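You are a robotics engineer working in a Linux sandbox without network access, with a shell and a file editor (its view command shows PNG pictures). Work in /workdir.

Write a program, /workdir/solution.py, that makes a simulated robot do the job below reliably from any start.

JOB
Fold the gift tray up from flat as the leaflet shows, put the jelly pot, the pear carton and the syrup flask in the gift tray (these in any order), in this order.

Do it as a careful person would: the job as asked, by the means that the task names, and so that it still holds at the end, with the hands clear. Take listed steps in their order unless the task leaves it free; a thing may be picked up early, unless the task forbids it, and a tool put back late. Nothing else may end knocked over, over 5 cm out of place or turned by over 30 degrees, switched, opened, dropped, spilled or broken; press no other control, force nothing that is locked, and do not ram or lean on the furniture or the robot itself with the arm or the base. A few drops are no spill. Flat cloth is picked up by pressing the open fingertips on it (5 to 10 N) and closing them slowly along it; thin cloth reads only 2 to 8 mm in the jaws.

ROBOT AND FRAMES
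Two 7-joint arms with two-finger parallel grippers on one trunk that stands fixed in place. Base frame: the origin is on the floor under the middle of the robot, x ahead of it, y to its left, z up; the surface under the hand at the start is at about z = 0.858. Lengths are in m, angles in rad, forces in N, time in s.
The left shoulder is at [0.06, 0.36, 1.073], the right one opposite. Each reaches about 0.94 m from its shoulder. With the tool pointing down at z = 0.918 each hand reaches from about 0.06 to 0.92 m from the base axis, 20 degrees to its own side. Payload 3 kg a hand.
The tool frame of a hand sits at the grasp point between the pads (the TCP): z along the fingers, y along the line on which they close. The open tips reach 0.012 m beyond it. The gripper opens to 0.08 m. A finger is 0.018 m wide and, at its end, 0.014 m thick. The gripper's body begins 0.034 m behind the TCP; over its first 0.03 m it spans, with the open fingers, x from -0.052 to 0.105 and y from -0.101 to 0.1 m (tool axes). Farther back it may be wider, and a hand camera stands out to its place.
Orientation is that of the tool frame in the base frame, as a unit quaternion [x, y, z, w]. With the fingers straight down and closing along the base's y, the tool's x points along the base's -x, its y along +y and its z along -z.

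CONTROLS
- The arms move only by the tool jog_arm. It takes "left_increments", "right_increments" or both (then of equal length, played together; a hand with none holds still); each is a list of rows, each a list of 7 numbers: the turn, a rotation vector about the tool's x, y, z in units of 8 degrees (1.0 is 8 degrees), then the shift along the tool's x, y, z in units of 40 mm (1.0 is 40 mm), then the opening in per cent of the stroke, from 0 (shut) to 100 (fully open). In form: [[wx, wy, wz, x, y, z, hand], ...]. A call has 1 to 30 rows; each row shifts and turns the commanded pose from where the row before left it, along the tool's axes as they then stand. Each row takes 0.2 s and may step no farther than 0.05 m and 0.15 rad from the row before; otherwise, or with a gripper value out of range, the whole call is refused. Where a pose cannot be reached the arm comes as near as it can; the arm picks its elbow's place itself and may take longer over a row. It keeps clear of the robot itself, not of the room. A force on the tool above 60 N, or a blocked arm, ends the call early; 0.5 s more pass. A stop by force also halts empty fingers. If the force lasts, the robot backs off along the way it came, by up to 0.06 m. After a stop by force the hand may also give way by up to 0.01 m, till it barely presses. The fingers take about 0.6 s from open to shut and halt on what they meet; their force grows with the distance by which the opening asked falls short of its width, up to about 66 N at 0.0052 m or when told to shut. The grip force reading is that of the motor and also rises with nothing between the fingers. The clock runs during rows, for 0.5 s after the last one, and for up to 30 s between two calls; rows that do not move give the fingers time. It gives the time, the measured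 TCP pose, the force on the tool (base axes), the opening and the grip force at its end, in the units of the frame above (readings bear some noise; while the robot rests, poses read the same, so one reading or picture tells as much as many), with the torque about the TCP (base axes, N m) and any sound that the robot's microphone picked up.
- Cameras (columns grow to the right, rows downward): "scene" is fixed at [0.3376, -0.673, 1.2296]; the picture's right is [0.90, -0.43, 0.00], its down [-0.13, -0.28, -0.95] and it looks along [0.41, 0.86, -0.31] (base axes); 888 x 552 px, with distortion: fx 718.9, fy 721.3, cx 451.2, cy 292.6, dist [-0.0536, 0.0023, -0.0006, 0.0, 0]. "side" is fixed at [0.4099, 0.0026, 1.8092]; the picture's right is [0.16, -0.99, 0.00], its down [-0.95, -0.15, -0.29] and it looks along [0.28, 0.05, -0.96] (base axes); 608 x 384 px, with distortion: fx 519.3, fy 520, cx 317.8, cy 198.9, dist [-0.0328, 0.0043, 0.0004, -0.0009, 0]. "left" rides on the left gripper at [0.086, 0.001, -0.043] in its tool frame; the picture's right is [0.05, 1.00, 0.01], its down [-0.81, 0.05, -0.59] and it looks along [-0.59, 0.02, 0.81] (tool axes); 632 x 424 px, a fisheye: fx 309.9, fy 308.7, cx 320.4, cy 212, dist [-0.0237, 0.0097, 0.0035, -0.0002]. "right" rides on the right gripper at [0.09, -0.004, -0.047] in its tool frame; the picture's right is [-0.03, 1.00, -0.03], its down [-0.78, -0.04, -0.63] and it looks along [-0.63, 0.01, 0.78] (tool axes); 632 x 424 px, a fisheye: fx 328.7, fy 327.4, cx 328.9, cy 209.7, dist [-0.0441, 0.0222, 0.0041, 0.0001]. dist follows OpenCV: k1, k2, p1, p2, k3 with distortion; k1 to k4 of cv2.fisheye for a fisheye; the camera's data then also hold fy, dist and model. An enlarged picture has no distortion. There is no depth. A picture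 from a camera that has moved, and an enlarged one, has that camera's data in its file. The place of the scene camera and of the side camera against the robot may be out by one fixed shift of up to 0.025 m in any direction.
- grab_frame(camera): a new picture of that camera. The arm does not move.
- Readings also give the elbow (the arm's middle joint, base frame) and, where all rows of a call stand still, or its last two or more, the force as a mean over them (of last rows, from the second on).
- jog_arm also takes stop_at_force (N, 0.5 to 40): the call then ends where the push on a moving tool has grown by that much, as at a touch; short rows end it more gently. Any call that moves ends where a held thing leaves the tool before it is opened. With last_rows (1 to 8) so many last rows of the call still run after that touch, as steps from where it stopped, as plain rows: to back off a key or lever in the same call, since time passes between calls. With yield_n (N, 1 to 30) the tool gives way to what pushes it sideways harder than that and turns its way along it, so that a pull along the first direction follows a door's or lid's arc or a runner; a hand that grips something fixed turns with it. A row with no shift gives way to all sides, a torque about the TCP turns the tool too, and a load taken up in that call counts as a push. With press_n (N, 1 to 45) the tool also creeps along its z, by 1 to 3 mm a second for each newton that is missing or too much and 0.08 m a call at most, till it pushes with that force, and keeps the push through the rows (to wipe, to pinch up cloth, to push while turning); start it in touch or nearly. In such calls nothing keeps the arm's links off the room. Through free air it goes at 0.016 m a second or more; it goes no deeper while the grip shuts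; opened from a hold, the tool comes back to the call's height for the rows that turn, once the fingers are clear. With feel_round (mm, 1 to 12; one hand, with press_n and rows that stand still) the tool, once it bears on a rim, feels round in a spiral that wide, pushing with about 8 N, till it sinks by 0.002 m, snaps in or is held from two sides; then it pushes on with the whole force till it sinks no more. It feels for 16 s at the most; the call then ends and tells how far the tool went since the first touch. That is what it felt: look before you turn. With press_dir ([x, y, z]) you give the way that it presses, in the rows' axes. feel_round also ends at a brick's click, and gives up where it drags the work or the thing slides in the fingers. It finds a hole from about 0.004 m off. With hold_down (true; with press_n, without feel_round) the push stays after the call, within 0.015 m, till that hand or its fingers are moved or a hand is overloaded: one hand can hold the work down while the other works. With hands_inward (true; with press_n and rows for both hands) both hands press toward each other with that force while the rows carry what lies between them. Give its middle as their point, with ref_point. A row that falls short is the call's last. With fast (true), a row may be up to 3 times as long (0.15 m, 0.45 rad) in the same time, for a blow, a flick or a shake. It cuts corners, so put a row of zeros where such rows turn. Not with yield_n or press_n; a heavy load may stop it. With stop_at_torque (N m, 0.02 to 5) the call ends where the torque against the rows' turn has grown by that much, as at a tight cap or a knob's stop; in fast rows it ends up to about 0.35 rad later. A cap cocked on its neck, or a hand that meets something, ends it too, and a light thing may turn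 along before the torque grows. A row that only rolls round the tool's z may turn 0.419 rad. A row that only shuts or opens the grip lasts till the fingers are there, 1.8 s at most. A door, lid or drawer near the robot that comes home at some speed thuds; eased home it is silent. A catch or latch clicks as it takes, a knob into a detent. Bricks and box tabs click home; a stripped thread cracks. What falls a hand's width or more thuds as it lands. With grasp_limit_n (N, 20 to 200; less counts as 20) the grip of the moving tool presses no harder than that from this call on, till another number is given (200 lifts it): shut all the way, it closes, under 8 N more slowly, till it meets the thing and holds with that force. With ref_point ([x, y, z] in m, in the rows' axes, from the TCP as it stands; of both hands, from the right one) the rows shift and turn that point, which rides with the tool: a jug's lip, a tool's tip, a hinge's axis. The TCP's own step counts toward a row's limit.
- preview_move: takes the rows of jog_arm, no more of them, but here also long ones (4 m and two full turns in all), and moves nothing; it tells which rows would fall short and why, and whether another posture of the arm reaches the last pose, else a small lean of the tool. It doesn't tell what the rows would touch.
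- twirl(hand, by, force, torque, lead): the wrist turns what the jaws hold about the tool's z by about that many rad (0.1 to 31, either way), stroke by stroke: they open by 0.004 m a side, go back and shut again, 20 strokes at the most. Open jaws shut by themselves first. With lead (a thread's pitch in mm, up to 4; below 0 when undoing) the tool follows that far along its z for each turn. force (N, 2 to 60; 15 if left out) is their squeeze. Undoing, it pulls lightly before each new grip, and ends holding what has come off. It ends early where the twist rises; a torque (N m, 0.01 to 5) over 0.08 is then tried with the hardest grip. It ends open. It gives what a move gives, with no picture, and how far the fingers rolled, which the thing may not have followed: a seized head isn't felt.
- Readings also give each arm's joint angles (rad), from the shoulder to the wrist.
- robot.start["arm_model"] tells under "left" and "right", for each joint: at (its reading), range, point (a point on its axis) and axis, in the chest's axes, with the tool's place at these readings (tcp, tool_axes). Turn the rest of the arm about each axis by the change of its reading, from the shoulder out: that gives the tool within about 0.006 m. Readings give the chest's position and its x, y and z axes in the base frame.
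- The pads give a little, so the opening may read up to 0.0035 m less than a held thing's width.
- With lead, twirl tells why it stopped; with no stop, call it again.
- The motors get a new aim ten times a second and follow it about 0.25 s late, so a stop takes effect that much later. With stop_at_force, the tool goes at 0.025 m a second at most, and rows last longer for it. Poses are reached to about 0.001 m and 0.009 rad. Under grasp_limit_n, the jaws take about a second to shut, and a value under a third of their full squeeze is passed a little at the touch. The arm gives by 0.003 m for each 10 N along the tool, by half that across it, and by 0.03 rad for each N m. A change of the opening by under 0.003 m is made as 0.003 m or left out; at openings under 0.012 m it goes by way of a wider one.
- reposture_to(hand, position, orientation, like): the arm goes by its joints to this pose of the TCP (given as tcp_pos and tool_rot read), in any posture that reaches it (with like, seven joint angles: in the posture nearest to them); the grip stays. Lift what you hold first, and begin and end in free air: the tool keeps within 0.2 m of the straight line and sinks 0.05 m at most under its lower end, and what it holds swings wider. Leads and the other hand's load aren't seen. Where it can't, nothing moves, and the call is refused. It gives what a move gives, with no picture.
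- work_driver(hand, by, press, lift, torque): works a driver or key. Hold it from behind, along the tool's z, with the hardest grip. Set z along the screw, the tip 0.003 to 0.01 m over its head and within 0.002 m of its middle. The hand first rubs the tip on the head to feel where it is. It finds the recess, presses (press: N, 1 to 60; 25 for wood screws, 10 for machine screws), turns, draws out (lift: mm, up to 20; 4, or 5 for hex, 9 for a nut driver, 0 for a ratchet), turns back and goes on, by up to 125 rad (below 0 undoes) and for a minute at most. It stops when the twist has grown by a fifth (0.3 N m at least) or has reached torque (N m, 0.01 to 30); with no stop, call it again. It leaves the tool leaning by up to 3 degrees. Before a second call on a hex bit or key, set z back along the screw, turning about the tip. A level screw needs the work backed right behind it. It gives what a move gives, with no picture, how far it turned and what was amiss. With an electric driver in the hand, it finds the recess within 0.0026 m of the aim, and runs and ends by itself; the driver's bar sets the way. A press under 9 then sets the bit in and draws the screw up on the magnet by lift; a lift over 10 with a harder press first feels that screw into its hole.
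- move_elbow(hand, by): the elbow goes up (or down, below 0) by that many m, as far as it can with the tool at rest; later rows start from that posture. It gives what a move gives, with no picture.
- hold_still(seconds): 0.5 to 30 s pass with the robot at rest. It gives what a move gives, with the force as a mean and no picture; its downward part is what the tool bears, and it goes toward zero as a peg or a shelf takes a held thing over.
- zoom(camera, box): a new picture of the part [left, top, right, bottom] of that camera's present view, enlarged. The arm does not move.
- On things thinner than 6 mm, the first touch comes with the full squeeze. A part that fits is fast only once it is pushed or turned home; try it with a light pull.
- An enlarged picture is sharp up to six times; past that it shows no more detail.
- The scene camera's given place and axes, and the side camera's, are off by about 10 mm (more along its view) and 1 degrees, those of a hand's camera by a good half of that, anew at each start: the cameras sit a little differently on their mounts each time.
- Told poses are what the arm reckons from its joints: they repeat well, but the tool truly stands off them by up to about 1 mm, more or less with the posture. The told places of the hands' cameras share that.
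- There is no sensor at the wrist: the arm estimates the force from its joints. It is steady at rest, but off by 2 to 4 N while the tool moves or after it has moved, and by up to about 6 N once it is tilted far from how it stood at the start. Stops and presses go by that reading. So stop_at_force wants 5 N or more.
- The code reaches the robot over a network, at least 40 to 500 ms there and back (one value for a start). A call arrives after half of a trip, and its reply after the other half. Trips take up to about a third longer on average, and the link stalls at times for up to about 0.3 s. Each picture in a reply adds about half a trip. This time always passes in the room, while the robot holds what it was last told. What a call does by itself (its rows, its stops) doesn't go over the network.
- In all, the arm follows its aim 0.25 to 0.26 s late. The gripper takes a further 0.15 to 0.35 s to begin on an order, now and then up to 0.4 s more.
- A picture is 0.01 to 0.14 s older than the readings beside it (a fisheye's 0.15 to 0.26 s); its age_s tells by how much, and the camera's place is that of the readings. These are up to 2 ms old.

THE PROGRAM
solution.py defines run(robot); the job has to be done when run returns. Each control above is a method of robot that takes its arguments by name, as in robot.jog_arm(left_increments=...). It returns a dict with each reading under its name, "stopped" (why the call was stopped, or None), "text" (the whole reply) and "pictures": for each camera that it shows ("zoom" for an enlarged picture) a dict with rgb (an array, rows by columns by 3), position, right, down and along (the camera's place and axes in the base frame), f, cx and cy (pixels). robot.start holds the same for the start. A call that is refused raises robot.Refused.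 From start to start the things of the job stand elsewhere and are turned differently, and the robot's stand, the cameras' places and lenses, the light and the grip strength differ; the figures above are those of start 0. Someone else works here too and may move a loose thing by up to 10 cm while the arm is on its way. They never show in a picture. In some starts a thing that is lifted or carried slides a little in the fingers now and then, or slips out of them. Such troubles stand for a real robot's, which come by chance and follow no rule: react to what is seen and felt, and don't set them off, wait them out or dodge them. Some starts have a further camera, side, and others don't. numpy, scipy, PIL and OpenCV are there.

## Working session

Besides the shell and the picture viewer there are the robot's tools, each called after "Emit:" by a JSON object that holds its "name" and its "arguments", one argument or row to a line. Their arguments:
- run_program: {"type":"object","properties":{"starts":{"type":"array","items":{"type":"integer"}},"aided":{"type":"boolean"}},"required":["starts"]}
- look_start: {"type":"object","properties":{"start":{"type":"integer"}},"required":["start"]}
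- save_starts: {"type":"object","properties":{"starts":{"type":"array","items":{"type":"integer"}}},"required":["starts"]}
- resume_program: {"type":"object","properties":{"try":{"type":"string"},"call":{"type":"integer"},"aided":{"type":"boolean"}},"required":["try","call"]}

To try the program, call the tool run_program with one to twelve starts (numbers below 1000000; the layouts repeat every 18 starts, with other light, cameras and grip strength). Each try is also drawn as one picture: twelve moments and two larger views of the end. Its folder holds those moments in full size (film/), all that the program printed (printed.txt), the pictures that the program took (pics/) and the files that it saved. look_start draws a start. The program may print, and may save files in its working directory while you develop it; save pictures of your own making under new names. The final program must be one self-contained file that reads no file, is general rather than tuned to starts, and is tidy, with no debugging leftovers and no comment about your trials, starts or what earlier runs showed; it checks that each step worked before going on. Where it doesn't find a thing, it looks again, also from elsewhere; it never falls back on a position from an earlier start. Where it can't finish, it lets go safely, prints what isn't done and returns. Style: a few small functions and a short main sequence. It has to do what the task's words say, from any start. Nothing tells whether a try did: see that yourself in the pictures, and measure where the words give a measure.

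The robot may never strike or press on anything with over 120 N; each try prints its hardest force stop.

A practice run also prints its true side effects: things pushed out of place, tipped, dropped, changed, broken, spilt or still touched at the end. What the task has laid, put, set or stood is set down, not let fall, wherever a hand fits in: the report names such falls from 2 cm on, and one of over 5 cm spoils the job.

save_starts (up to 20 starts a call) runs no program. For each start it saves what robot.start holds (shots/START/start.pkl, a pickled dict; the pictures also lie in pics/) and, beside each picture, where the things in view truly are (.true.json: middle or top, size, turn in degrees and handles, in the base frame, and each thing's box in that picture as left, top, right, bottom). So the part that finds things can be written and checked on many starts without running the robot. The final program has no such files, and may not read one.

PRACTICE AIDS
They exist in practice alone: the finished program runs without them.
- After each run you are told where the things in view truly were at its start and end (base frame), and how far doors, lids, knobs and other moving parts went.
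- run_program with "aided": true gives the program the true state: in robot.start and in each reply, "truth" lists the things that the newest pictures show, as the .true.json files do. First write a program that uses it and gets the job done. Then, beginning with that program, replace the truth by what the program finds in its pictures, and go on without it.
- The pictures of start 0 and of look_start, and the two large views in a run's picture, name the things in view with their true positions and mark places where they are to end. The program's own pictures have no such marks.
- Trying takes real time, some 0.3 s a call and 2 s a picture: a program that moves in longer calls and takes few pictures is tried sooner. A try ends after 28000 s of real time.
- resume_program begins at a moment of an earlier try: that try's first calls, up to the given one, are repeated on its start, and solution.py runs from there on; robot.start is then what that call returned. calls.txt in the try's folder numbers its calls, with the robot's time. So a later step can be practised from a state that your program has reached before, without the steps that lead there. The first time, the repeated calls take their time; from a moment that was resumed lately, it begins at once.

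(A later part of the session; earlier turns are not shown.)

```bash
cd /workdir && cat src/e_items.py src/f_fill.py
```

```text
# ---------------------------------------------------------------- seeing the gifts

# Least and greatest length, width and height; the outline of a round one as (radius, height) shares;
# the tints that tell it from other things, by the share of its height at which they lie.
Kind = namedtuple("Kind", "name least most profile marks")
KINDS = [Kind("jelly pot", (41, 41, 55), (55, 55, 73), [(.96, 0), (.96, .8), (.97, 1)], {1: (0, -.5)}),
         Kind("pear carton", (49, 34, 75), (64, 46, 96), None, {1: (-.05, -.05)}),
         Kind("syrup flask", (36, 36, 115), (48, 48, 146),
              [(.98, 0), (.98, .58), (.85, .66), (.44, .8), (.44, .88), (.53, .885), (.53, 1)],
              {.6: (.65, .4), .9: (.15, -.55)})]
Gift = namedtuple("Gift", "kind x y foot yaw length width height")


def gift_edges(kind, shapes, eye):
    """Points on the edges of many guessed shapes, the edges' directions, and which face the eye."""
    x, y, foot, yaw, length, width, height = shapes.T[:, :, None, None]
    base = np.concatenate([x, y, foot], -1)
    gaze = eye - base

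    def flat(angle):
        return np.concatenate([np.cos(angle), np.sin(angle), 0 * angle], -1)

    if kind.profile is None:
        a, b = flat(np.radians(yaw)) * length / 2, flat(np.radians(yaw + 90)) * width / 2
        sides, parts, t = [a, b, -a, -b], [], np.linspace(.15, .85, 3)[:, None]
        shows = [((gaze - side) * side).sum(-1) > 0 for side in sides]
        for i, side in enumerate(sides):
            rim = base + side + (2 * t - 1) * sides[i - 1]
            parts += [(rim + height * UP, sides[i - 1], True), (rim, sides[i - 1], shows[i]),
                      (base + side + sides[i - 1] + t * height * UP, UP, shows[i] ^ shows[i - 1])]
    else:
        (radii, levels), facing = np.transpose(kind.profile), np.arctan2(gaze[..., 1:2], gaze[..., :1])
        ring, arc = np.radians(np.arange(0, 360, 24))[:, None], facing + np.linspace(-.8, .8, 3)[:, None]
        parts = [(base + height * UP + flat(ring) * radii[-1] * length / 2, flat(ring + np.pi / 2), True),
                 (base + flat(arc) * radii[0] * length / 2, flat(arc + np.pi / 2), True)]
        t = np.linspace(.1, .95, kind.most[2] // 14)[:, None]
        r = np.interp(t, levels, radii) * length / 2
        slope = (np.interp(t + .01, levels, radii) * length / 2 - r) / (.01 * height)
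        graze = (r + slope * (gaze[..., 2:] - t * height)) / np.hypot(gaze[..., :1], gaze[..., 1:2])
        for sign in (1, -1):
            way = flat(facing + sign * np.arccos(np.clip(graze, -1, 1)))
            parts.append((base + t * height * UP + r * way, UP + slope * way, abs(graze[..., 0]) < 1))
    points = [part[0] for part in parts]
    return (np.concatenate(points, 1), np.concatenate([np.broadcast_to(part[1], part[0].shape) for part in parts], 1),
            np.concatenate([np.broadcast_to(part[2], part[0].shape[:2]) for part in parts], 1))


def gift_scores(views, kind, shapes, reach):
    """How well each guessed shape fits: its edges should stand out from their surroundings, its tints match."""
    found, wanted, hues = 0, 20, []
    for view in views:
        points, ways, shows = gift_edges(kind, shapes, view.p)
        aside = np.cross(ways, points - view.p)
        pixels = view.pixels(points)
        aside = view.pixels(points + aside * reach / np.linalg.norm(aside, axis=-1, keepdims=True)) - pixels
        steps = np.linalg.norm(np.diff([np.log(sample(view.rgb, pixels + k * aside) + 12) for k in (-3, -1, 1, 3)], axis=0), axis=-1)
        edge = np.tensordot([-.3, 1, -.3], steps / (steps + .12), 1)
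        shows = shows & np.isfinite(edge)
        found, wanted = found + np.where(shows, edge, 0).sum(1), wanted + shows.sum(1)
        hues += [np.linalg.norm(view.tint(shapes[:, :3] + share * shapes[:, 6:] * UP) - tint, axis=-1)
                 for share, tint in kind.marks.items()]
    return found / wanted - .3 * np.ma.masked_invalid(np.clip(hues, .2, .8)).mean(0).filled(.8) + .06


def find_gift(views, kind, places, feet, size=None):
    """Breed the best fitting shape from guesses at the given places. Returns it and its score."""
    rng = np.random.default_rng(0)
    low, high = np.r_[-np.inf, -np.inf, feet[0], -np.inf, size or kind.least], np.r_[np.inf, np.inf, feet[1], np.inf, size or kind.most]
    shapes = np.column_stack([places, rng.uniform([feet[0], 0, *low[4:]], [feet[1], 180, *high[4:]], (len(places), 5))])
    for reach in np.geomspace(5, 1, 20):
        scores = np.concatenate([gift_scores(views, kind, part, reach) for part in np.array_split(shapes, len(shapes) // 500 + 1)])
        shapes = shapes[np.argsort(-scores)]
        best_of_cell = np.unique(shapes[:, :2] // (.4 * reach ** 2), axis=0, return_index=True)[1]
        best = shapes[np.sort(best_of_cell)[:int(12 * reach ** 2)]]
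        shapes = np.resize(best, (2000, 7))
        shapes[len(best):] += rng.normal(size=(2000 - len(best), 7)) * reach * [.5, .5, .6, .7 * reach, .6, .6, 1.2]
        shapes = np.clip(shapes, low, high)
    return Gift(kind, *best[0]), scores.max()


# ---------------------------------------------------------------- filling the tray

SPOTS = [(64, 22), (-64, 22), (0, -22)]     # as (u, v), in the order in which they are filled
HAND_BOXES = [((-30, -101, -300), (30, 101, -34)), ((-52, -45, -300), (105, 45, -30))]
Grip = namedtuple("Grip", "yaw tilt depth play")
Move = namedtuple("Move", "cost gift grip placed final obstacles")


def hull(gift):
    """Points round a gift, ring by ring from its foot to its top."""
    radii, levels = np.transpose(gift.kind.profile or [(1, 0), (1, 1)])
    ring = np.column_stack([*cos_sin(np.arange(0, 360, 15)), np.zeros(24)])
    ring *= gift.length / 2 if gift.kind.profile else [gift.length / 2, gift.width / 2, 0] / abs(ring).max(1, keepdims=True)
    rings = [ring * np.interp(t, levels, radii) + t * gift.height * UP for t in np.linspace(0, 1, 11)]
    return np.concatenate(rings) @ turn(UP, gift.yaw).T + gift[1:4]


def in_tray(tray, gift):
    return (abs(tray.local(hull(gift))[:, :2]) < [HALF_U, HALF_V + 3]).all()


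def span(gift, grip):
    """How wide the gift is between the pads."""
    if gift.kind.profile:
        return gift.length * gift.kind.profile[-1][0]
    return np.abs(cos_sin(grip.yaw - gift.yaw)) @ [gift.width, gift.length]


def around(gift, grip, lift=0):
    """The right hand round the gift's top, a little open."""
    p = np.array([gift.x, gift.y, gift.foot + gift.height + TIP - grip.depth + lift])
    return Pose(p, down(grip.yaw, grip.tilt), min(span(gift, grip) + grip.play, STROKE))


def hand_room(pose, points):
    """How far the hand keeps from those points."""
    local = (points - pose.p) @ pose.R
    fingers = (-12, -pose.gap / 2 - 20, -34), (12, pose.gap / 2 + 20, TIP)
    return min(np.maximum(low - local, local - high).max(1).min() for low, high in [fingers, *HAND_BOXES])


def grip_worth(gift, grip, obstacles):
    """Room and reach to spare, as far as they count; a straight wrist is preferred."""
    pose = around(gift, grip)
    twist = abs(grip.yaw - np.degrees(np.arctan2(*(pose.p - SHOULDER["right"])[1::-1])))
    reach = slack("right", pose.p + 75 * UP, pose.R)
    return min(hand_room(pose, obstacles), 3 * reach, 140 - twist, 15) - twist / 60


def plan_move(tray, gift, spot, obstacles):
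    """The easiest way to take a gift and stand it near a spot in the tray."""
    def room_round(placed):
        return distance.cdist(hull(placed)[:24, :2], obstacles[:, :2]).min()

    obstacles = obstacles[distance.cdist(obstacles, [gift[1:4], tray.at(0, 0, 0)]).min(1) < 260]
    yaws = np.arange(-105, 170, 15) if gift.kind.profile else gift.yaw % 90 + np.arange(-180, 91, 90)
    moves = []
    for tilt, depth in product((0, 12, 25), (24, 17)):
        ease, grip = max((grip_worth(gift, grip, obstacles) - (span(gift, grip) > gift.width + 8), grip)
                         for grip in (Grip(yaw, tilt, depth, 26) for yaw in yaws))
        for du, share, yaw in product((-6, 0, 6), (0, .5, 1), tray.yaw + np.arange(-90, 136, 45 if gift.kind.profile else 90)):
            placed = Gift(gift.kind, *tray.at(spot[0] + du, spot[1] * share, CARD), gift.yaw + yaw - grip.yaw, *gift[5:])
            final = grip._replace(yaw=yaw, play=12)
            eases = ease, grip_worth(placed, final, obstacles), min(room_round(placed), 18) - 3
            worth = min(eases) + sum(eases) / 5 + depth / 2 - tilt / 5 - abs(du) / 50 + share
            moves.append(Move(np.exp(-worth / 4), gift, grip, placed, final, obstacles))
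    return min(moves, key=lambda move: move.cost)


def next_move(tray, table, gifts):
    """The first move of the order that is easiest as a whole."""
    waiting = [gift for gift in gifts.values() if not in_tray(tray, gift)]
    fixed, moves = [edges(tray)[0], table.clutter + 60 * UP, table.clutter + 120 * UP], []
    for gift in waiting:
        move = plan_move(tray, gift, SPOTS[-len(waiting)], np.concatenate(fixed + [hull(g) for g in gifts.values() if g is not gift]))
        later = next_move(tray, table, {**gifts, gift.kind.name: move.placed}).cost if len(waiting) > 1 else 0
        moves.append(move._replace(cost=move.cost + later))
    return min(moves, key=lambda move: move.cost)


def places_near(point, reach, spacing=6):
    ticks = np.arange(-reach, reach + 1, spacing)
    return np.array(list(product(ticks, ticks))) + point[:2]


def take(rig, gift, grip):
    """Make sure from close by that the gift is still there, and grip it gently. Returns it as seen."""
    over = above("right", around(gift, grip), gift.foot + gift.height + 75)
    rig.hover({"right": over._replace(gap=STROKE)}, rig.aim["right"].p[2], 0)
    seen, score = find_gift([rig.view("right")], gift.kind, places_near(gift[1:3], 60, 4), (gift.foot, gift.foot), gift[5:])
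    if np.hypot(seen.x - gift.x, seen.y - gift.y) > 8:
        raise Trouble("it is no longer where it was")
    pose = around(seen, grip)
    rig.go({"right": [around(seen, grip, grip.depth + 25)]})
    rig.settle("right")
    if rig.go({"right": [pose]}, step=5, stop_at_force=7):
        raise Trouble("the hand met something")
    rig.go({"right": [pose._replace(gap=0)] * 3}, grasp_limit_n=20)
    if abs(rig.pose("right").gap - span(gift, grip)) > 7:
        raise Trouble("it is not between the fingers")
    return seen


def carry(rig, gift, grip, placed, final, obstacles):
    """Carry the gift over its new place, no higher than what is in the way calls for."""
    line = np.linspace(gift[1:3], placed[1:3], 30)
    aside = distance.cdist(obstacles[:, :2], line).min(1)
    foot = 20 + max(obstacles[aside < gift.length, 2].max(initial=gift.foot),
                    obstacles[aside < 130, 2].max(initial=0) - gift.height + 2 * grip.tilt)
    halfway = gift._replace(x=line[15, 0], y=line[15, 1]), grip._replace(yaw=(grip.yaw + final.yaw) / 2)
    path = [around(gift, grip, 10), *(around(g, how, foot - g.foot) for g, how in ((gift, grip), halfway, (placed, final)))]
    rig.go({"right": [above("right", pose, pose.p[2])._replace(gap=0) for pose in path]}, step=25, carrying=True)
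    rig.settle("right")
    if rig.pose("right").gap < span(gift, grip) - 9:
        raise Trouble("it has slipped out")


def set_down(rig, placed, grip):
    """Lower the gift until it is felt to stand, then open the hand."""
    rig.go({"right": [around(placed, grip, 65)._replace(gap=0)]}, step=25, carrying=True)
    rig.go({"right": [around(placed, grip, -15)._replace(gap=0)]}, step=5, carrying=True, stop_at_force=6)
    rig.go({"right": [rig.aim["right"]._replace(gap=around(placed, grip).gap)] * 3})


def survey(rig, tray, table, gifts):
    """Look at the tray and the board from three sides each. Returns the tray and the gifts."""
    over = {"left": tray.at(30, 0, 260), "right": np.r_[table.board[:2], tray.z + 270]}
    inner, outer = zip(*[rig.look({hand: above(hand, Pose(p - 30 * turn(UP, yaw)[:, 0], down(yaw), 0), p[2])[:2]
                                   for hand, p in over.items()}) for yaw in (90, 0, -80)])
    tray = read_tray(inner, tray)
    found = {}
    for kind in KINDS:
        size = gifts[kind.name][5:] if gifts else None
        tries = [find_gift(outer, kind, places_near(table.board, 210), (tray.z, tray.z + 13), size)]
        if gifts:
            tries.append(find_gift(inner, kind, places_near(tray.at(0, 0, 0), 120), (tray.z, tray.z + 6), size))
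        found[kind.name] = max(tries, key=lambda pair: pair[1])[0]
    return tray, found


def push_tray(rig, tray, way):
    """Shove the finished tray toward the right arm with both fingers of the left hand."""
    def fingers(u):
        return Pose(tray.at(u, 0, 22 + TIP), across(tray, 1), STROKE)

    rig.hover({"left": fingers(150)}, rig.aim["left"].p[2], 0)
    rig.go({"left": [fingers(124 - way), fingers(145 - way)]}, step=5, stop_at_force=12)
    return Tray(*tray.at(-way, 0, 0)[:2], tray.yaw, tray.z, tray.folds)


def fill_tray(rig, tray, table):
    """Bring over one gift after the other, and look at everything anew after each."""
    if tray.y > 200:
        rig.go({"right": [Pose(tray.at(-420, 0, 270), along(tray), STROKE)]})
        tray = push_tray(rig, tray, tray.y - 180)
    gifts = {}
    for _ in range(9):
        tray, gifts = survey(rig, tray, table, gifts)
        if all(in_tray(tray, gift) for gift in gifts.values()):
            return
        _, gift, grip, placed, final, obstacles = next_move(tray, table, gifts)
        try:
            rig.go({"left": [Pose(tray.at(330, 0, 240), across(tray, 1), STROKE)]})
            gift = take(rig, gift, grip)
            carry(rig, gift, grip, placed, final, obstacles)
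            set_down(rig, placed, final)
        except Trouble as trouble:
            print(f"Moving the {gift.kind.name} broke off: {trouble}")
            let_go(rig)
    raise Trouble("not all gifts are in the tray")
```

```bash
cd /workdir && cat dev/t1.py dev/t3.py dev/t5.py dev/sub.py show.sh; cat dev/vv.py
```

```text
import pickle
np.set_printoptions(precision=1,suppress=True,linewidth=200)
class Spy:
    """passes calls on, keeps the truth"""
    def __init__(s,robot): s.r=robot; s.T={}; s.start=robot.start; s.Refused=robot.Refused; s.note(robot.start); s.n=0; s.log=[]
    def note(s,r):
        for t in r.get('truth') or []: s.T[t['name']]=t
    def __getattr__(s,n):
        def f(**k):
            r=getattr(s.r,n)(**k); s.note(r); s.n+=1
            x=' | '.join(l for l in r['text'].split('\n') if not l.startswith(('left_','right_','chest','time','stops so far')) and 'joints allow' not in l)
            if n=='jog_arm' and x: print('   .' if 'as was asked' in x or 'left the tool' in x else '  !',s.n,x[:230])
            return r
        return f
    def tray(s,z=None):
        T=s.T; t=T['gift tray']; P=lambda n:1000*np.array(T['gift tray '+n]['pivot'])
        a=np.radians(t['yaw']); u=np.array([np.cos(a),np.sin(a),0]); c=[1000*np.array(t['centre'])]
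        try:
            u=u+2*unit(P('right outer wall')-P('left outer wall')); c+=[P(n) for n in ('back wall','front wall','left outer wall','right outer wall')]
        except KeyError: pass
        f=1 if u[1]>0 else -1; u=u*f; c=np.mean(c,0); folds={}
        for n,t2 in T.items():
            if 'now' in t2 and n.startswith('gift tray'):
                e=f if 'right' in n else -f; w=f if 'front' in n else -f
                k=('ear',e,w) if 'ear' in n else ('outer',e) if 'outer' in n else ('top',e) if 'top' in n else ('inner',e) if 'inner' in n else ('wall',w)
                folds[k]=t2['now']
        return Tray(c[0],c[1],np.degrees(np.arctan2(-u[0],u[1])),c[2]-1.5 if z is None else z,folds)
def brief(t):
    a=lambda *k:'%.0f'%t.angle(*k)
    return f"({t.x:.1f} {t.y:.1f} {t.yaw:.1f} z{t.z:.1f}) w {a('wall',1)},{a('wall',-1)}"+''.join(f" {'LR'[s<0]} e{a('ear',s,1)},{a('ear',s,-1)} {a('outer',s)}/{a('top',s)}/{a('inner',s)}" for s in (1,-1))
def chatty(rig,spy,split=0):
    go=rig.go
    def one(paths,*a,**k):
        r=go(paths,*a,**k); t=spy.tray()
        print('    ',spy.n,*[f"{h[0]}{t.local(rig.pose(h).p)} F{rig.force(h)@np.c_[t.u,t.v,UP]} g{rig.pose(h).gap:.0f}" for h in HAND.values()],brief(t)); return r
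    def go2(paths,*a,**k):
        if split and len(paths)==1:
            (h,p),=paths.items()
            for i in range(0,len(p),split): r=one({h:p[i:i+split]},*a,**k)
            return r
        return one(paths,*a,**k)
    rig.go=go2
def endlog(rig,spy,s,split=1):
    go=rig.go; h=HAND[s]
    def one(paths,*a,**k):
        r=go(paths,*a,**k); t=spy.tray(); q=rig.pose(h); p=t.local(q.p); F=rig.force(h)@np.c_[s*t.u,t.v,UP]; A=lambda *k:'%.0f'%t.angle(*k)
        print(f"E{spy.n} {s*p[0]-q.gap/2:.0f}..{s*p[0]+q.gap/2:.0f} z{p[2]-12:.1f} F{F[0]:.0f},{F[1]:.0f},{F[2]:.0f} g{q.gap:.1f}/{rig.reply[h+'_grasp_force']:.0f} e{A('ear',s,1)},{A('ear',s,-1)} {A('outer',s)}/{A('top',s)}/{A('inner',s)}"); return r
    def go2(paths,*a,**k):
        if split and list(paths)==[h]:
            p=paths[h]; i=0
            while i<len(p):
                j=i+1
                while j<len(p) and np.allclose(p[j].p,p[i].p) and p[j].gap==p[i].gap: j+=1
                r=one({h:p[i:j]},*a,**k); i=j
                if r: break
            return r
        return one(paths,*a,**k)
    rig.go=go2
    return go
def run(robot):
    spy=Spy(robot); rig=Rig(spy); spy.grab_frame(camera='left'); spy.grab_frame(camera='right'); t=spy.tray(); t.z+=.8
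    try:
        go=endlog(rig,spy,1,0)
        lock_end(rig,t,1,0); rig.go=go
        def look():
            rig.look({"left": (t.at(140, 0, 170), across(t, 1)),"right": (t.at(-140, 0, 170), across(t, -1))}); r=spy.tray(t.z); print(brief(r)); return r
        t=look(); raise_end(rig,t,-1,0); t=look(); rig.clicked=False
        go=endlog(rig,spy,-1,0); lock_end(rig,t,-1,0); rig.go=go; look()
    except Trouble as e: print('TROUBLE',e)
    finally: print(' '*3000+'.')

import time
STAGE='fold'
def logged(spy):
    g=globals(); LOG=[]
    def keep(tag,views,*extra):
        LOG.append((tag,spy.n,[(v.hand,{k:(cv2.imencode('.png',np.asarray(x))[1] if k=='rgb' else x) for k,x in v.lens.items()}) for v in views],dict(spy.T),{h:m.copy() for h,m in spy.rig.mounts.items()},extra))
        pickle.dump(LOG,open('log.pkl','wb'))
    def true():
        try: return brief(spy.tray())
        except Exception as e: return '?'
    def wrap(name,after):
        f=g[name]
        def w(*a,**k):
            t=time.process_time(); r=f(*a,**k); after(r,time.process_time()-t,*a,**k); return r
        w.__name__=name; g[name]=w
    tt=lambda t:(t.x,t.y,t.yaw,t.z,t.folds)
    last={}
    def a1(r,dt,views,tray,creases=()):
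        if last.get('n')!=spy.n: keep('read',views,tt(tray),list(creases))
        last.update(n=spy.n,views=views)
    wrap('read_tray',a1)
    def told(r,name):
        q=spy.tray(); print(spy.n,name,'err',np.array([r.x-q.x,r.y-q.y,r.yaw-q.yaw]),'c%.2f'%contrast(last['views'],r,2)[0],true()); print('        read',brief(r))
    wrap('try_step',lambda r,dt,rig,tray,step,*a:told(r,step.__name__))
    wrap('survey',lambda r,dt,*a:told(r[0],'survey'))
    def a2(r,dt,rig):
        keep('find',r[1]); print(spy.n,'find',brief(r[0])); print('   true',true())
    wrap('find_blank',a2)
    wrap('choose_place',lambda r,dt,*a:print(spy.n,'place',brief(r)))
    wrap('slide_blank',lambda r,dt,*a:print(spy.n,'slid z %.1f'%r,true()))
    wrap('calibrate',lambda r,dt,*a:print(spy.n,'calib',brief(r[0]),r[1],'true',true(),*spy.rig.mounts.values()))
    def a3(r,dt,views,kind,places,feet,size=None):
        if len(views)==1 or kind is KINDS[0]: keep('gift',views,kind.name,places.mean(0),feet,size)
        g,sc=r; q=spy.T[kind.name]; d=np.array([g.x,g.y,g.foot,g.foot+g.height,g.length])-1000*np.array([*q['centre'][:2],*q['foot_top_z'],q['size'][0]])
        print(spy.n,' gift',kind.name,len(views),'%.2f'%sc,d.round().astype(int),'' if kind.profile else 'y%.0f'%((g.yaw-q['yaw']+90)%180-90))
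    wrap('find_gift',a3)
    wrap('take',lambda r,dt,rig,gift,grip:print(spy.n,'took',gift.kind.name,np.array(grip),'gap %.1f/%.1f'%(rig.pose('right').gap,span(gift,grip)),rig.reply['right_grasp_force']))
    wrap('set_down',lambda r,dt,rig,g,grip:print(spy.n,'set',rig.pose('right').p-around(g,grip).p,rig.force('right')))
    return keep,wrap
def run(robot):
    spy=Spy(robot); rig=spy.rig=Rig(spy); logged(spy)
    try:
        tray,table=bring_blank(rig)
        tray=fold_tray(rig,tray); print('FOLDED',spy.n)
        pickle.dump((vars(tray),tuple(table),rig.mounts),open('state.pkl','wb'))
        fill_tray(rig,tray,table)
        print('DONE',spy.n)
    except Trouble as e: print('TROUBLE',e)
    print(' '*3000+'.')
def sub(f,a,b):
    f={'A':'a_base','B':'b_see','C':'c_plan','D':'d_fold','E':'e_items','F':'f_fill'}.get(f,f)
    if '.' not in f: f='/workdir/src/'+f+'.py'
    s=open(f).read(); assert s.count(a)==1,(f,a,s.count(a)); open(f,'w').write(s.replace(a,b))
#!/bin/bash
# show.sh N [pattern]: key lines of the last N runs
for d in $(ls -d runs/* | tail -${1:-1}); do echo "== $d"; grep -v '^ *\.\?$' $d/printed.txt | grep -E "${2:-^[^ ]|^  !}" | sed 's/ *$//; s/  */ /g; s/\[ /[/g; s/ [LR] e-\?0,-\?0 -\?0\/-\?0\/-\?0//g' | cut -c1-${3:-230}; done
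import pickle,sys,time,glob
sys.path[:0]=['/workdir','/workdir/dev']
from mont import mont
for f in sorted(glob.glob('/workdir/src/*.py')): exec(compile(open(f).read(),f,'exec'))
exec(open('/workdir/dev/t1.py').read())
def draw(v,t,z=2):
    im=cv2.resize(np.ascontiguousarray(v.lens['rgb'][...,::-1]),None,fx=z,fy=z,interpolation=cv2.INTER_CUBIC)
    P,O,N=edges(t); px=v.pixels(on_face(v,P,N)); seen,q,_=match_edges(v,t,3)
    for i,p in enumerate(px): cv2.circle(im,tuple(int(round(x)) for x in np.clip((p+.5)*z-.5,-9,9999)),1,(0,255,0) if i in seen else (255,0,0),-1)
    return im
def drawg(v,gs,z=2):
    im=cv2.resize(np.ascontiguousarray(v.lens['rgb'][...,::-1]),None,fx=z,fy=z,interpolation=cv2.INTER_CUBIC)
    for g in gs:
        P,W,S=gift_edges(g.kind,np.array([g[1:]]),v.p)
        for p in v.pixels(P[S]): cv2.circle(im,tuple(int(round(x)) for x in np.clip((p+.5)*z-.5,-9,9999)),2,(0,255,0),-1)
    return im
def trueg(T,k):
    t=T[k.name]; return Gift(k,*(1000*np.array([*t['centre'][:2],t['foot_top_z'][0]])),t['yaw']%180,*(1000*np.array(t['size'])))
def drawmap(vs,t,room,board,g,way):
    import warnings; warnings.simplefilter('ignore')
    rgb=np.nanmedian([sample(v.rgb,v.pixels(GRID+UP*t.z)) for v in vs],0); im=np.nan_to_num(rgb[...,::-1]).clip(0,255).astype('u1').copy()
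    im[(room>0)&(room<5)]=(255,0,255)
    def dots(t,o,c):
        for p in ((t.at(0,0,0)+np.array(o)@[t.u,t.v]-GRID[0,0])/CELL).astype(int): im[max(p[0],0),p[1]]=c
    for w in way: dots(w,SLIDE_ROOM,(0,0,0))
    dots(g,FOLD_ROOM,(0,255,0)); p=((board-GRID[0,0])/CELL).astype(int); cv2.circle(im,(p[1],p[0]),2,(0,255,255),-1)
    return cv2.resize(im[::-1,::-1],None,fx=1.3,fy=1.3,interpolation=0)
def loadlog(run):
    out=[]
    for tag,n,vs,T,mounts,extra in pickle.load(open(f'/workdir/runs/{run}/log.pkl','rb')):
        views=[View(h,{**p,'rgb':cv2.imdecode(p['rgb'],1)},mounts[h]) for h,p in vs]
        sp=Spy.__new__(Spy); sp.T=T
        try: tr=sp.tray()
        except Exception: tr=None
        out.append(dict(tag=tag,n=n,views=views,T=T,true=tr,extra=extra))
    return out
```

View /workdir/start0/pics/000_side.png

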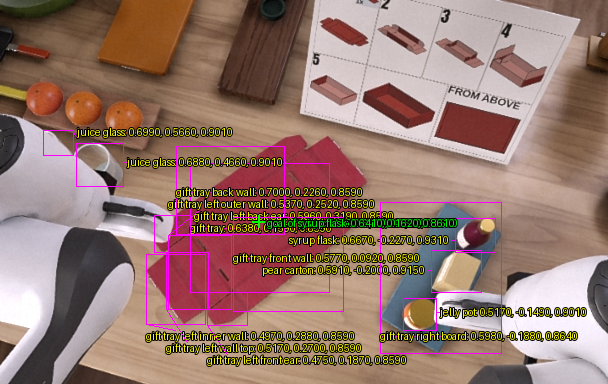

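```bash
cd /workdir && ls; ls runs | tail -8; ./show.sh 3 '^[^ ]|^  !|read' 150 | grep -vE 'find|slid|calib' | head -120; cat dev/ik.py
```

```text
det.sh
dev
ends.sh
l2.sh
last.sh
mont.py
pics
pics.sh
runs
shots
show.sh
solution.py
src
start0
v
068_start4
069_start0
070_start0
071_start0
072_start0
073_start1
073_start17
073_start4
== runs/073_start1
10 place (500.0 290.0 -10.0 z860.0) w 0,0
34 crease_wall err [0.3 -0.1 -0.2] c0.63 (506.2 292.2 -8.3 z866.5) w 14,1
 read (506.5 292.1 -8.4 z866.9) w 14,1
43 crease_wall err [0.2 0.3 -0.2] c0.61 (505.2 292.2 -8.3 z866.5) w 17,13
 read (505.4 292.5 -8.4 z866.9) w 18,14
54 fold_wall err [0.3 -0. 0. ] c0.61 (507.2 292.0 -8.8 z866.5) w 17,90 L e0,-40 0/-0/0 R e0,-40 0/0/0
 read (507.5 292.0 -8.8 z866.9) w 18,89 L e0,-41 0/0/0 R e0,-40 0/0/0
65 fold_wall err [-0.1 -0.6 -0. ] c0.61 (508.6 292.6 -8.9 z866.5) w 89,90 L e-38,-40 0/-0/0 R e-35,-40 0/0/0
 read (508.5 292.0 -9.0 z866.9) w 89,90 L e-38,-41 0/0/0 R e-34,-40 0/0/0
78 fold_ears err [0.4 0.5 -0. ] c0.58 (509.6 293.0 -8.9 z866.5) w 83,84 L e80,80 0/-0/0 R e-35,-40 0/0/0
 read (510.0 293.5 -8.9 z866.9) w 83,84 L e79,79 0/0/0 R e-34,-40 0/0/0
90 fold_ears err [0.4 0.2 -0.1] c0.53 (512.8 292.4 -9.1 z866.5) w 83,83 L e80,80 0/-0/0 R e78,81 0/0/0
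 read (513.2 292.6 -9.2 z866.9) w 83,83 L e79,79 0/0/0 R e77,80 0/0/0
100 raise_end err [0.6 0.8 0. ] c0.49 (513.8 292.8 -9.1 z866.5) w 81,82 L e80,80 34/1/36 R e78,81 0/0/0
 read (514.4 293.6 -9.0 z866.9) w 81,81 L e79,79 34/13/125 R e77,80 0/0/0
110 raise_end err [0.4 0.3 0.1] c0.52 (515.8 296.0 -8.8 z866.5) w 80,80 L e80,80 43/1/36 R e78,81 0/0/0
 read (516.2 296.3 -8.7 z866.9) w 80,80 L e79,79 50/2/20 R e77,80 0/0/0
 ! 113 the left forearm leant on something, up to 9 N
 ! 114 the left forearm leant on something, up to 7 N
 ! 115 left hand out of reach, approached as far as the arm can: row 1 (row 1: the arm would meet the other arm; short by 0.003 m and 0.07 rad) | the 
lock_end broke off: a pose is out of reach
 ! 116 the left forearm leant on something, up to 8 N
 ! 117 the left forearm leant on something, up to 9 N
120 lock_end err [0.4 0.4 -0.2] c0.42 (516.8 297.0 -8.3 z866.5) w 81,81 L e80,80 50/3/70 R e78,81 0/0/0
 read (517.2 297.4 -8.4 z866.9) w 81,80 L e79,79 49/8/66 R e77,80 0/0/0
 ! 125 left hand out of reach, approached as far as the arm can: row 1 (row 1: the arm would meet the other arm; short by 0.003 m and 0.07 rad) | the 
lock_end broke off: a pose is out of reach
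130 lock_end err [0.3 0.2 -0.3] c0.41 (518.0 298.6 -8.1 z866.5) w 85,85 L e83,83 50/2/76 R e78,81 0/0/0
 read (518.3 298.8 -8.3 z866.9) w 85,85 L e79,79 48/8/72 R e77,80 0/0/0
 ! 135 left hand out of reach, approached as far as the arm can: row 1 (row 1: the arm would meet the other arm; short by 0.003 m and 0.07 rad)
lock_end broke off: a pose is out of reach
140 lock_end err [0.5 0.2 -0.1] c0.41 (518.2 298.0 -8.3 z866.5) w 86,86 L e83,83 44/2/76 R e78,81 0/0/0
 read (518.7 298.2 -8.4 z866.9) w 87,86 L e79,79 43/7/74 R e77,80 0/0/0
lock_end broke off: the end wall does not give way
148 lock_end err [0.5 0.2 -0.2] c0.44 (519.6 297.0 -8.3 z866.5) w 85,85 L e83,83 50/2/76 R e78,81 0/0/0
 read (520.1 297.2 -8.5 z866.9) w 85,85 L e79,79 48/8/72 R e77,80 0/0/0
TROUBLE an end wall does not lock
== runs/073_start17
9 place (500.0 110.0 10.0 z860.0) w 0,0
33 crease_wall err [-0. -0.3 0.1] c0.66 (507.2 110.6 10.1 z850.5) w 14,1
 read (507.2 110.3 10.2 z850.6) w 14,2
42 crease_wall err [-0.3 -0.6 -0. ] c0.65 (505.8 111.4 10.8 z850.5) w 18,14 L e0,0 1/-0/0 R e0,0 1/0/-0
 read (505.5 110.8 10.8 z850.6) w 18,16
53 fold_wall err [-0. -0.5 0.1] c0.63 (507.6 111.6 9.9 z850.5) w 18,92 L e0,-42 0/-0/0 R e0,-42 0/0/-0
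 read (507.6 111.1 10.0 z850.6) w 18,92 L e0,-42 0/0/0 R e0,-42 0/0/0
64 fold_wall err [-0.2 -0.6 0.1] c0.64 (509.2 110.0 8.9 z850.5) w 92,92 L e-40,-42 0/-0/0 R e-38,-42 0/0/-0
 read (509.0 109.4 9.0 z850.6) w 91,92 L e-41,-42 0/0/0 R e-37,-42 0/0/0
77 fold_ears err [-0.3 -0.5 -0.1] c0.61 (512.0 111.0 8.8 z850.5) w 85,84 L e81,84 0/-0/0 R e-38,-42 0/0/-0
 read (511.7 110.5 8.7 z850.6) w 85,84 L e80,83 0/0/0 R e-37,-42 0/0/0
89 fold_ears err [-0.2 -0.2 0. ] c0.51 (513.6 110.8 8.6 z850.5) w 86,86 L e81,84 0/-0/0 R e80,83 0/0/-0
 read (513.4 110.6 8.6 z850.6) w 85,85 L e80,83 0/0/0 R e80,82 0/0/0
99 raise_end err [-0.2 0.1 0.2] c0.53 (515.4 111.4 8.2 z850.5) w 85,86 L e81,84 35/1/35 R e80,83 0/0/-0
 read (515.2 111.5 8.5 z850.6) w 85,85 L e80,83 32/13/116 R e80,82 0/0/0
109 raise_end err [-0.2 0. 0.3] c0.48 (517.4 115.0 8.3 z850.5) w 85,86 L e82,84 44/1/35 R e80,83 0/0/-0
 read (517.2 115.0 8.5 z850.6) w 85,85 L e80,83 45/4/31 R e80,82 0/0/0
 ! 120 heard: click, click
126 lock_end err [-0.4 -0.2 0. ] c0.49 (520.0 118.0 8.8 z850.5) w 88,88 L e90,90 89/90/89 R e80,82 0/-0/-0
 read (519.6 117.8 8.8 z850.6) w 88,88 L e80,83 89/90/99 R e80,82 0/0/0
 ! 131 stopped in row 12 (left hand): the force on the tool passed its limit at 60 N (the readings are from after the stop); the commanded pose is now
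raise_end broke off: stopped in row 12 (left hand): the force on the tool passed its limit at 60 N (the readings are from after the stop); the command
136 raise_end err [0.3 0. 0.1] c0.48 (523.0 118.0 8.9 z850.5) w 88,88 L e90,90 89/90/89 R e80,82 0/2/24
 read (523.3 118.0 9.0 z850.6) w 88,88 L e90,90 90/90/90 R e80,82 -0/3/23
146 raise_end err [1. -0.3 0.2] c0.41 (526.4 117.8 8.8 z850.5) w 88,88 L e90,90 89/90/89 R e83,83 34/2/34
 read (527.4 117.5 8.9 z850.6) w 87,88 L e90,90 90/90/90 R e80,82 34/1/30
 ! 153 heard: click, click
163 lock_end err [1.6 0.4 0.1] c0.42 (528.8 116.4 8.8 z850.5) w 88,89 L e90,90 89/90/89 R e90,90 89/89/91
 read (530.4 116.8 8.9 z850.6) w 89,89 L e90,90 90/90/90 R e80,82 89/90/99
FOLDED 163
173 gift jelly pot 3 0.23 [2 -1 -4 -2 -1]
173 gift pear carton 3 0.36 [0 -1 -1 -1 0] y1
173 gift syrup flask 3 0.31 [-1 0 -11 -2 2]
173 survey err [-0.5 0.3 0. ] c0.34 (531.0 116.2 8.8 z850.5) w 89,89 L e90,90 89/90/89 R e90,90 89/89/91
 read (530.5 116.5 8.8 z850.6) w 89,89 L e90,90 90/90/90 R e90,90 90/90/90
176 gift pear carton 1 0.28 [0 -1 -1 -1 0] y2
179 took pear carton [-76.2 0. 24. 26. ] gap 58.3/59.2 17.7
183 set [0.3 0.4 -2. ] [0.3 -2.2 0.5]
194 gift jelly pot 3 0.23 [0 1 -1 1 -1]
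194 gift jelly pot 3 0.10 [-125 517 -6 -5 -1]
194 gift pear carton 3 0.17 [6 -658 5 5 0] y-35
194 gift pear carton 3 0.36 [0 -1 1 1 0] y-0
194 gift syrup flask 3 0.29 [-1 0 -11 -1 2]
194 gift syrup flask 3 0.09 [-9 407 -10 0 2]
194 survey err [-0.6 0.2 0. ] c0.31 (531.0 116.2 8.8 z850.5) w 89,89 L e90,90 89/90/89 R e90,90 89/89/91
 read (530.4 116.4 8.8 z850.6) w 89,89 L e90,90 90/90/90 R e90,90 90/90/90
197 gift jelly pot 1 0.25 [0 1 -1 1 -1]
200 took jelly pot [0 0 24 26] gap 44.2/42.8 17.9
Moving the jelly pot broke off: stopped in row 6 (right hand): the held thing left the tool; the commanded pose is now the measured one
213 gift jelly pot 3 0.23 [1 0 -1 1 -1]
213 gift jelly pot 3 0.11 [-133 524 -9 -7 -1]
213 gift pear carton 3 0.17 [5 -664 9 9 0] y-41
213 gift pear carton 3 0.37 [0 0 0 0 0] y-0
213 gift syrup flask 3 0.30 [-1 0 -11 -2 2]
213 gift syrup flask 3 0.10 [-28 429 -12 -3 2]
213 survey err [-0.4 0.5 0. ] c0.31 (531.0 116.2 8.8 z850.5) w 89,89 L e90,90 89/90/89 R e90,90 89/89/91
 read (530.6 116.7 8.8 z850.6) w 89,89 L e90,90 90/90/90 R e90,90 90/90/90
216 gift jelly pot 1 0.25 [0 1 -1 1 -1]
219 took jelly pot [0 0 24 26] gap 43.7/42.8 19.0
223 set [0.3 0.4 -1.1] [0.5 0.3 0.7]
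234 gift jelly pot 3 0.13 [21 -536 9 10 -1]
234 gift jelly pot 3 0.30 [-1 -2 -1 1 -1]
234 gift pear carton 3 0.17 [11 -683 -2 -2 0] y-86
234 gift pear carton 3 0.36 [-1 -1 1 1 0] y-1
234 gift syrup flask 3 0.30 [-2 0 -11 -2 2]
234 gift syrup flask 3 0.11 [-16 340 -9 0 2]
234 survey err [-0.6 0.3 0. ] c0.31 (531.0 116.2 8.8 z850.5) w 89,89 L e90,90 89/90/89 R e90,90 89/89/91
 read (530.4 116.5 8.8 z850.6) w 89,89 L e90,90 90/90/90 R e90,90 90/90/90
237 gift syrup flask 1 0.28 [1 0 -11 -2 2]
240 took syrup flask [15 0 24 26] gap 23.0/23.5 18.0
244 set [-0.6 -0.3 -12.6] [-0.9 -0.9 0.4]
255 gift jelly pot 3 0.11 [18 -529 11 12 -1]
255 gift jelly pot 3 0.30 [-1 -1 -1 1 -1]
255 gift pear carton 3 0.17 [8 -664 11 11 0] y-80
255 gift pear carton 3 0.36 [-1 -1 1 2 0] y-2
255 gift syrup flask 3 0.09 [290 -424 3 13 2]
255 gift syrup flask 3 0.22 [-2 5 -2 7 2]
255 survey err [-0.5 0.3 0. ] c0.30 (531.0 116.2 8.8 z850.5) w 89,89 L e90,90 89/90/89 R e90,90 89/89/91
 read (530.5 116.5 8.8 z850.6) w 89,89 L e90,90 90/90/90 R e90,90 90/90/90
DONE 255
== runs/073_start4
import pickle,numpy as np
exec(open('/workdir/dev/lib.py').read())
S=pickle.load(open('/workdir/shots/8/start.pkl','rb')); M=S['arm_model']; CH=A([0,0,1.073])
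def fk(h,q):
    m=M[h]; R=np.eye(3); t=np.zeros(3); P=[];X=[]
    for i in range(7):
        p=A(m['point'][i]); a=A(m['axis'][i]); P.append(R@p+t+CH); X.append(R@a)
        r=Rot.from_rotvec(a*(q[i]-m['at'][i])).as_matrix(); t=t+R@(p-r@p); R=R@r
    return R@A(m['tcp'])+t+CH,R@A(m['tool_axes']).T,A(P),A(X)
def ik(h,p,R,q=None):
    q=A(M[h]['at']) if q is None else q.copy(); p0,R0,_,_=fk(h,q); w=Rot.from_matrix(R@R0.T).as_rotvec()
    for k in range(40):
        t=min(1,(k+1)/25); pp=p0+(p-p0)*t; RR=Rot.from_rotvec(w*t).as_matrix()@R0
        a,B,P,X=fk(h,q); J=np.vstack([np.cross(X,a-P).T,X.T*.3]); e=np.r_[pp-a,.3*Rot.from_matrix(RR@B.T).as_rotvec()]
        Ji=J.T@np.linalg.inv(J@J.T+1e-5*np.eye(6)); n=np.zeros(7); n[2]=-.1*q[2]*(k<35)
        q=q+Ji@e+n-Ji@(J@n)
    r=A(M[h]['range']); m=np.minimum(q-r[:,0],r[:,1]-q)
    return q,m,np.linalg.norm(fk(h,q)[0]-p)
if __name__=='__main__':
  for c in ((.5,0),(.6,.1),(.5,.2),(.6,.22),(.47,.3)):
    for yaw in (0,15):
      F=Frame(c,turn(UP,yaw)@A([0,1,0]),.86); o=''
      for t in (0,15,25,45):
        R=tool(F.d(np.tan(np.radians(t)),0,-1),F.u)
        q,m,e=ik('right',F(-.03,-.085,.02),R); o+=f' t{t}: j{m.argmin()+1} {np.degrees(m.min()):.0f} e={e*1000:.0f}'
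      print(c,yaw,o)
```

```bash
cd /workdir && ls runs/073_start1 runs/073_start1/film; sed -n 110,118p runs/073_start1/calls.txt | cut -c1-200; ./show.sh 1 '^[^ ]|^  !' 260 | grep -vE 'find|slid|calib' | head -30; python3 -c "
import pickle,numpy as np
np.set_printoptions(precision=3,suppress=True)
S=pickle.load(open('shots/8/start.pkl','rb')); M=S['arm_model']
for h in M:
    print(h)
    for k,v in M[h].items(): print(k,np.array(v).tolist())
"
```

```text
runs/073_start1:
calls.txt
film
film.png
log.pkl
pics
printed.txt
solution.py

runs/073_start1/film:
00_0s.png
01_21s.png
02_41s.png
03_70s.png
04_91s.png
05_116s.png
06_142s.png
07_179s.png
08_211s.png
09_272s.png
10_324s.png
11_381s.png
110 266.0 s grab_frame
111 272.3 s jog_arm
112 274.8 s jog_arm
113 281.5 s jog_arm
114 284.7 s jog_arm
115 286.1 s jog_arm
116 288.7 s jog_arm
117 291.2 s jog_arm
118 294.9 s jog_arm
== runs/073_start4
10 place (500.0 310.0 -10.0 z860.0) w 0,0
34 crease_wall err [0.3 -0.4 -0.3] c0.66 (510.0 309.0 -11.1 z855.5) w 14,1
43 crease_wall err [0.9 -0.3 -0. ] c0.65 (508.0 308.2 -11.8 z855.5) w 18,13
55 fold_wall err [0.5 0. -0.1] c0.64 (521.2 305.2 -13.0 z855.5) w 18,91 L e0,-39 0/-0/0 R e0,-39 0/-0/0
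67 fold_wall err [0.3 0. -0.1] c0.62 (521.2 305.2 -13.0 z855.5) w 92,91 L e-39,-39 0/-0/0 R e-36,-39 0/-0/0
80 fold_ears err [0.4 0.1 -0. ] c0.58 (521.6 305.8 -13.0 z855.5) w 85,84 L e81,81 0/0/0 R e-36,-39 0/-0/0
 ! 86 right hand out of reach, approached as far as the arm can: row 7 (row 7: the arm would meet the other arm; short by 0.01 m and 0.0 rad)
fold_ears broke off: a pose is out of reach
91 fold_ears err [0.4 -0. -0.2] c0.55 (523.4 305.2 -13.0 z855.5) w 85,84 L e81,81 0/0/0 R e81,-39 0/-0/0
 ! 97 right hand out of reach, approached as far as the arm can: row 7 (row 7: the arm would meet the other arm; short by 0.016 m and 0.0 rad)
fold_ears broke off: a pose is out of reach
102 fold_ears err [0.5 0.1 -0.2] c0.55 (525.0 304.8 -13.2 z855.5) w 85,84 L e81,81 0/0/0 R e84,-39 0/-0/0
 ! 108 right hand out of reach, approached as far as the arm can: row 7 (row 7: the arm would meet the other arm; short by 0.018 m and 0.0 rad)
fold_ears broke off: a pose is out of reach
113 fold_ears err [0.5 0.3 -0.3] c0.54 (527.2 304.2 -13.4 z855.5) w 84,84 L e81,81 0/0/0 R e86,-39 0/-0/0
 ! 119 right hand out of reach, approached as far as the arm can: row 6 (row 6: the arm would meet the other arm; short by 0.013 m and 0.0 rad)
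fold_ears broke off: a pose is out of reach
124 fold_ears err [0.3 -0.8 -0.2] c0.56 (528.6 304.2 -13.7 z855.5) w 82,84 L e81,81 0/0/0 R e87,-39 0/-0/0
TROUBLE fold_ears did not work
left
at [0.36181, -0.19251, 0.10158, 2.04046, 0.02025, 1.29242, 0.45588]
range [[-2.86234, 2.86234], [-1.72788, 1.72788], [-2.86234, 2.86234], [0.10472, 3.03687], [-2.86234, 2.86234], [-0.57596, 3.12414], [-3.64774, 2.07694]]
point [[0.06, 0.36, 0.0], [0.06, 0.36, 0.0], [0.0035, 0.3814, 0.3102], [0.0759, 0.3451, 0.3259], [0.427, 0.171, 0.2997], [0.427, 0.171, 0.2997], [0.506, 0.1323, 0.1927]]
axis [[0.0, 0.0, -1.0], [0.3539, 0.9353, 0.0], [0.1789, -0.0677, -0.9815], [0.4451, 0.8953, 0.0194], [-0.8634, 0.4233, 0.2746], [0.4402, 0.8979, -0.0001], [-0.0002, 0.0002, 1.0]]
slides [False, False, False, False, False, False, False]
tcp [0.5061, 0.1323, 0.0927]
tool_axes [[-1.0, -0.0001, -0.0002], [-0.0001, 1.0, -0.0002], [0.0002, -0.0002, -1.0]]
right
at [0.09617, -0.32254, 0.08308, 2.11132, 0.02705, 1.35054, 0.16842]
range [[-2.86234, 2.86234], [-1.72788, 1.72788], [-2.86234, 2.86234], [0.10472, 3.03687], [-2.86234, 2.86234], [-0.57596, 3.12414], [-3.64774, 2.07694]]
point [[0.06, -0.36, 0.0], [0.06, -0.36, 0.0], [-0.0397, -0.3696, 0.2997], [0.0373, -0.3553, 0.3258], [0.424, -0.287, 0.3228], [0.424, -0.287, 0.3228], [0.5109, -0.2722, 0.2159]]
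axis [[0.0, 0.0, 1.0], [-0.096, 0.9954, 0.0], [-0.3154, -0.0304, 0.9485], [-0.1741, 0.9844, -0.0263], [0.9622, 0.1643, -0.2173], [-0.1683, 0.9857, 0.0001], [0.0012, 0.0003, -1.0]]
slides [False, False, False, False, False, False, False]
tcp [0.511, -0.2721, 0.1159]
tool_axes [[-1.0, -0.0008, -0.0012], [-0.0008, 1.0, 0.0003], [0.0012, 0.0003, -1.0]]
```

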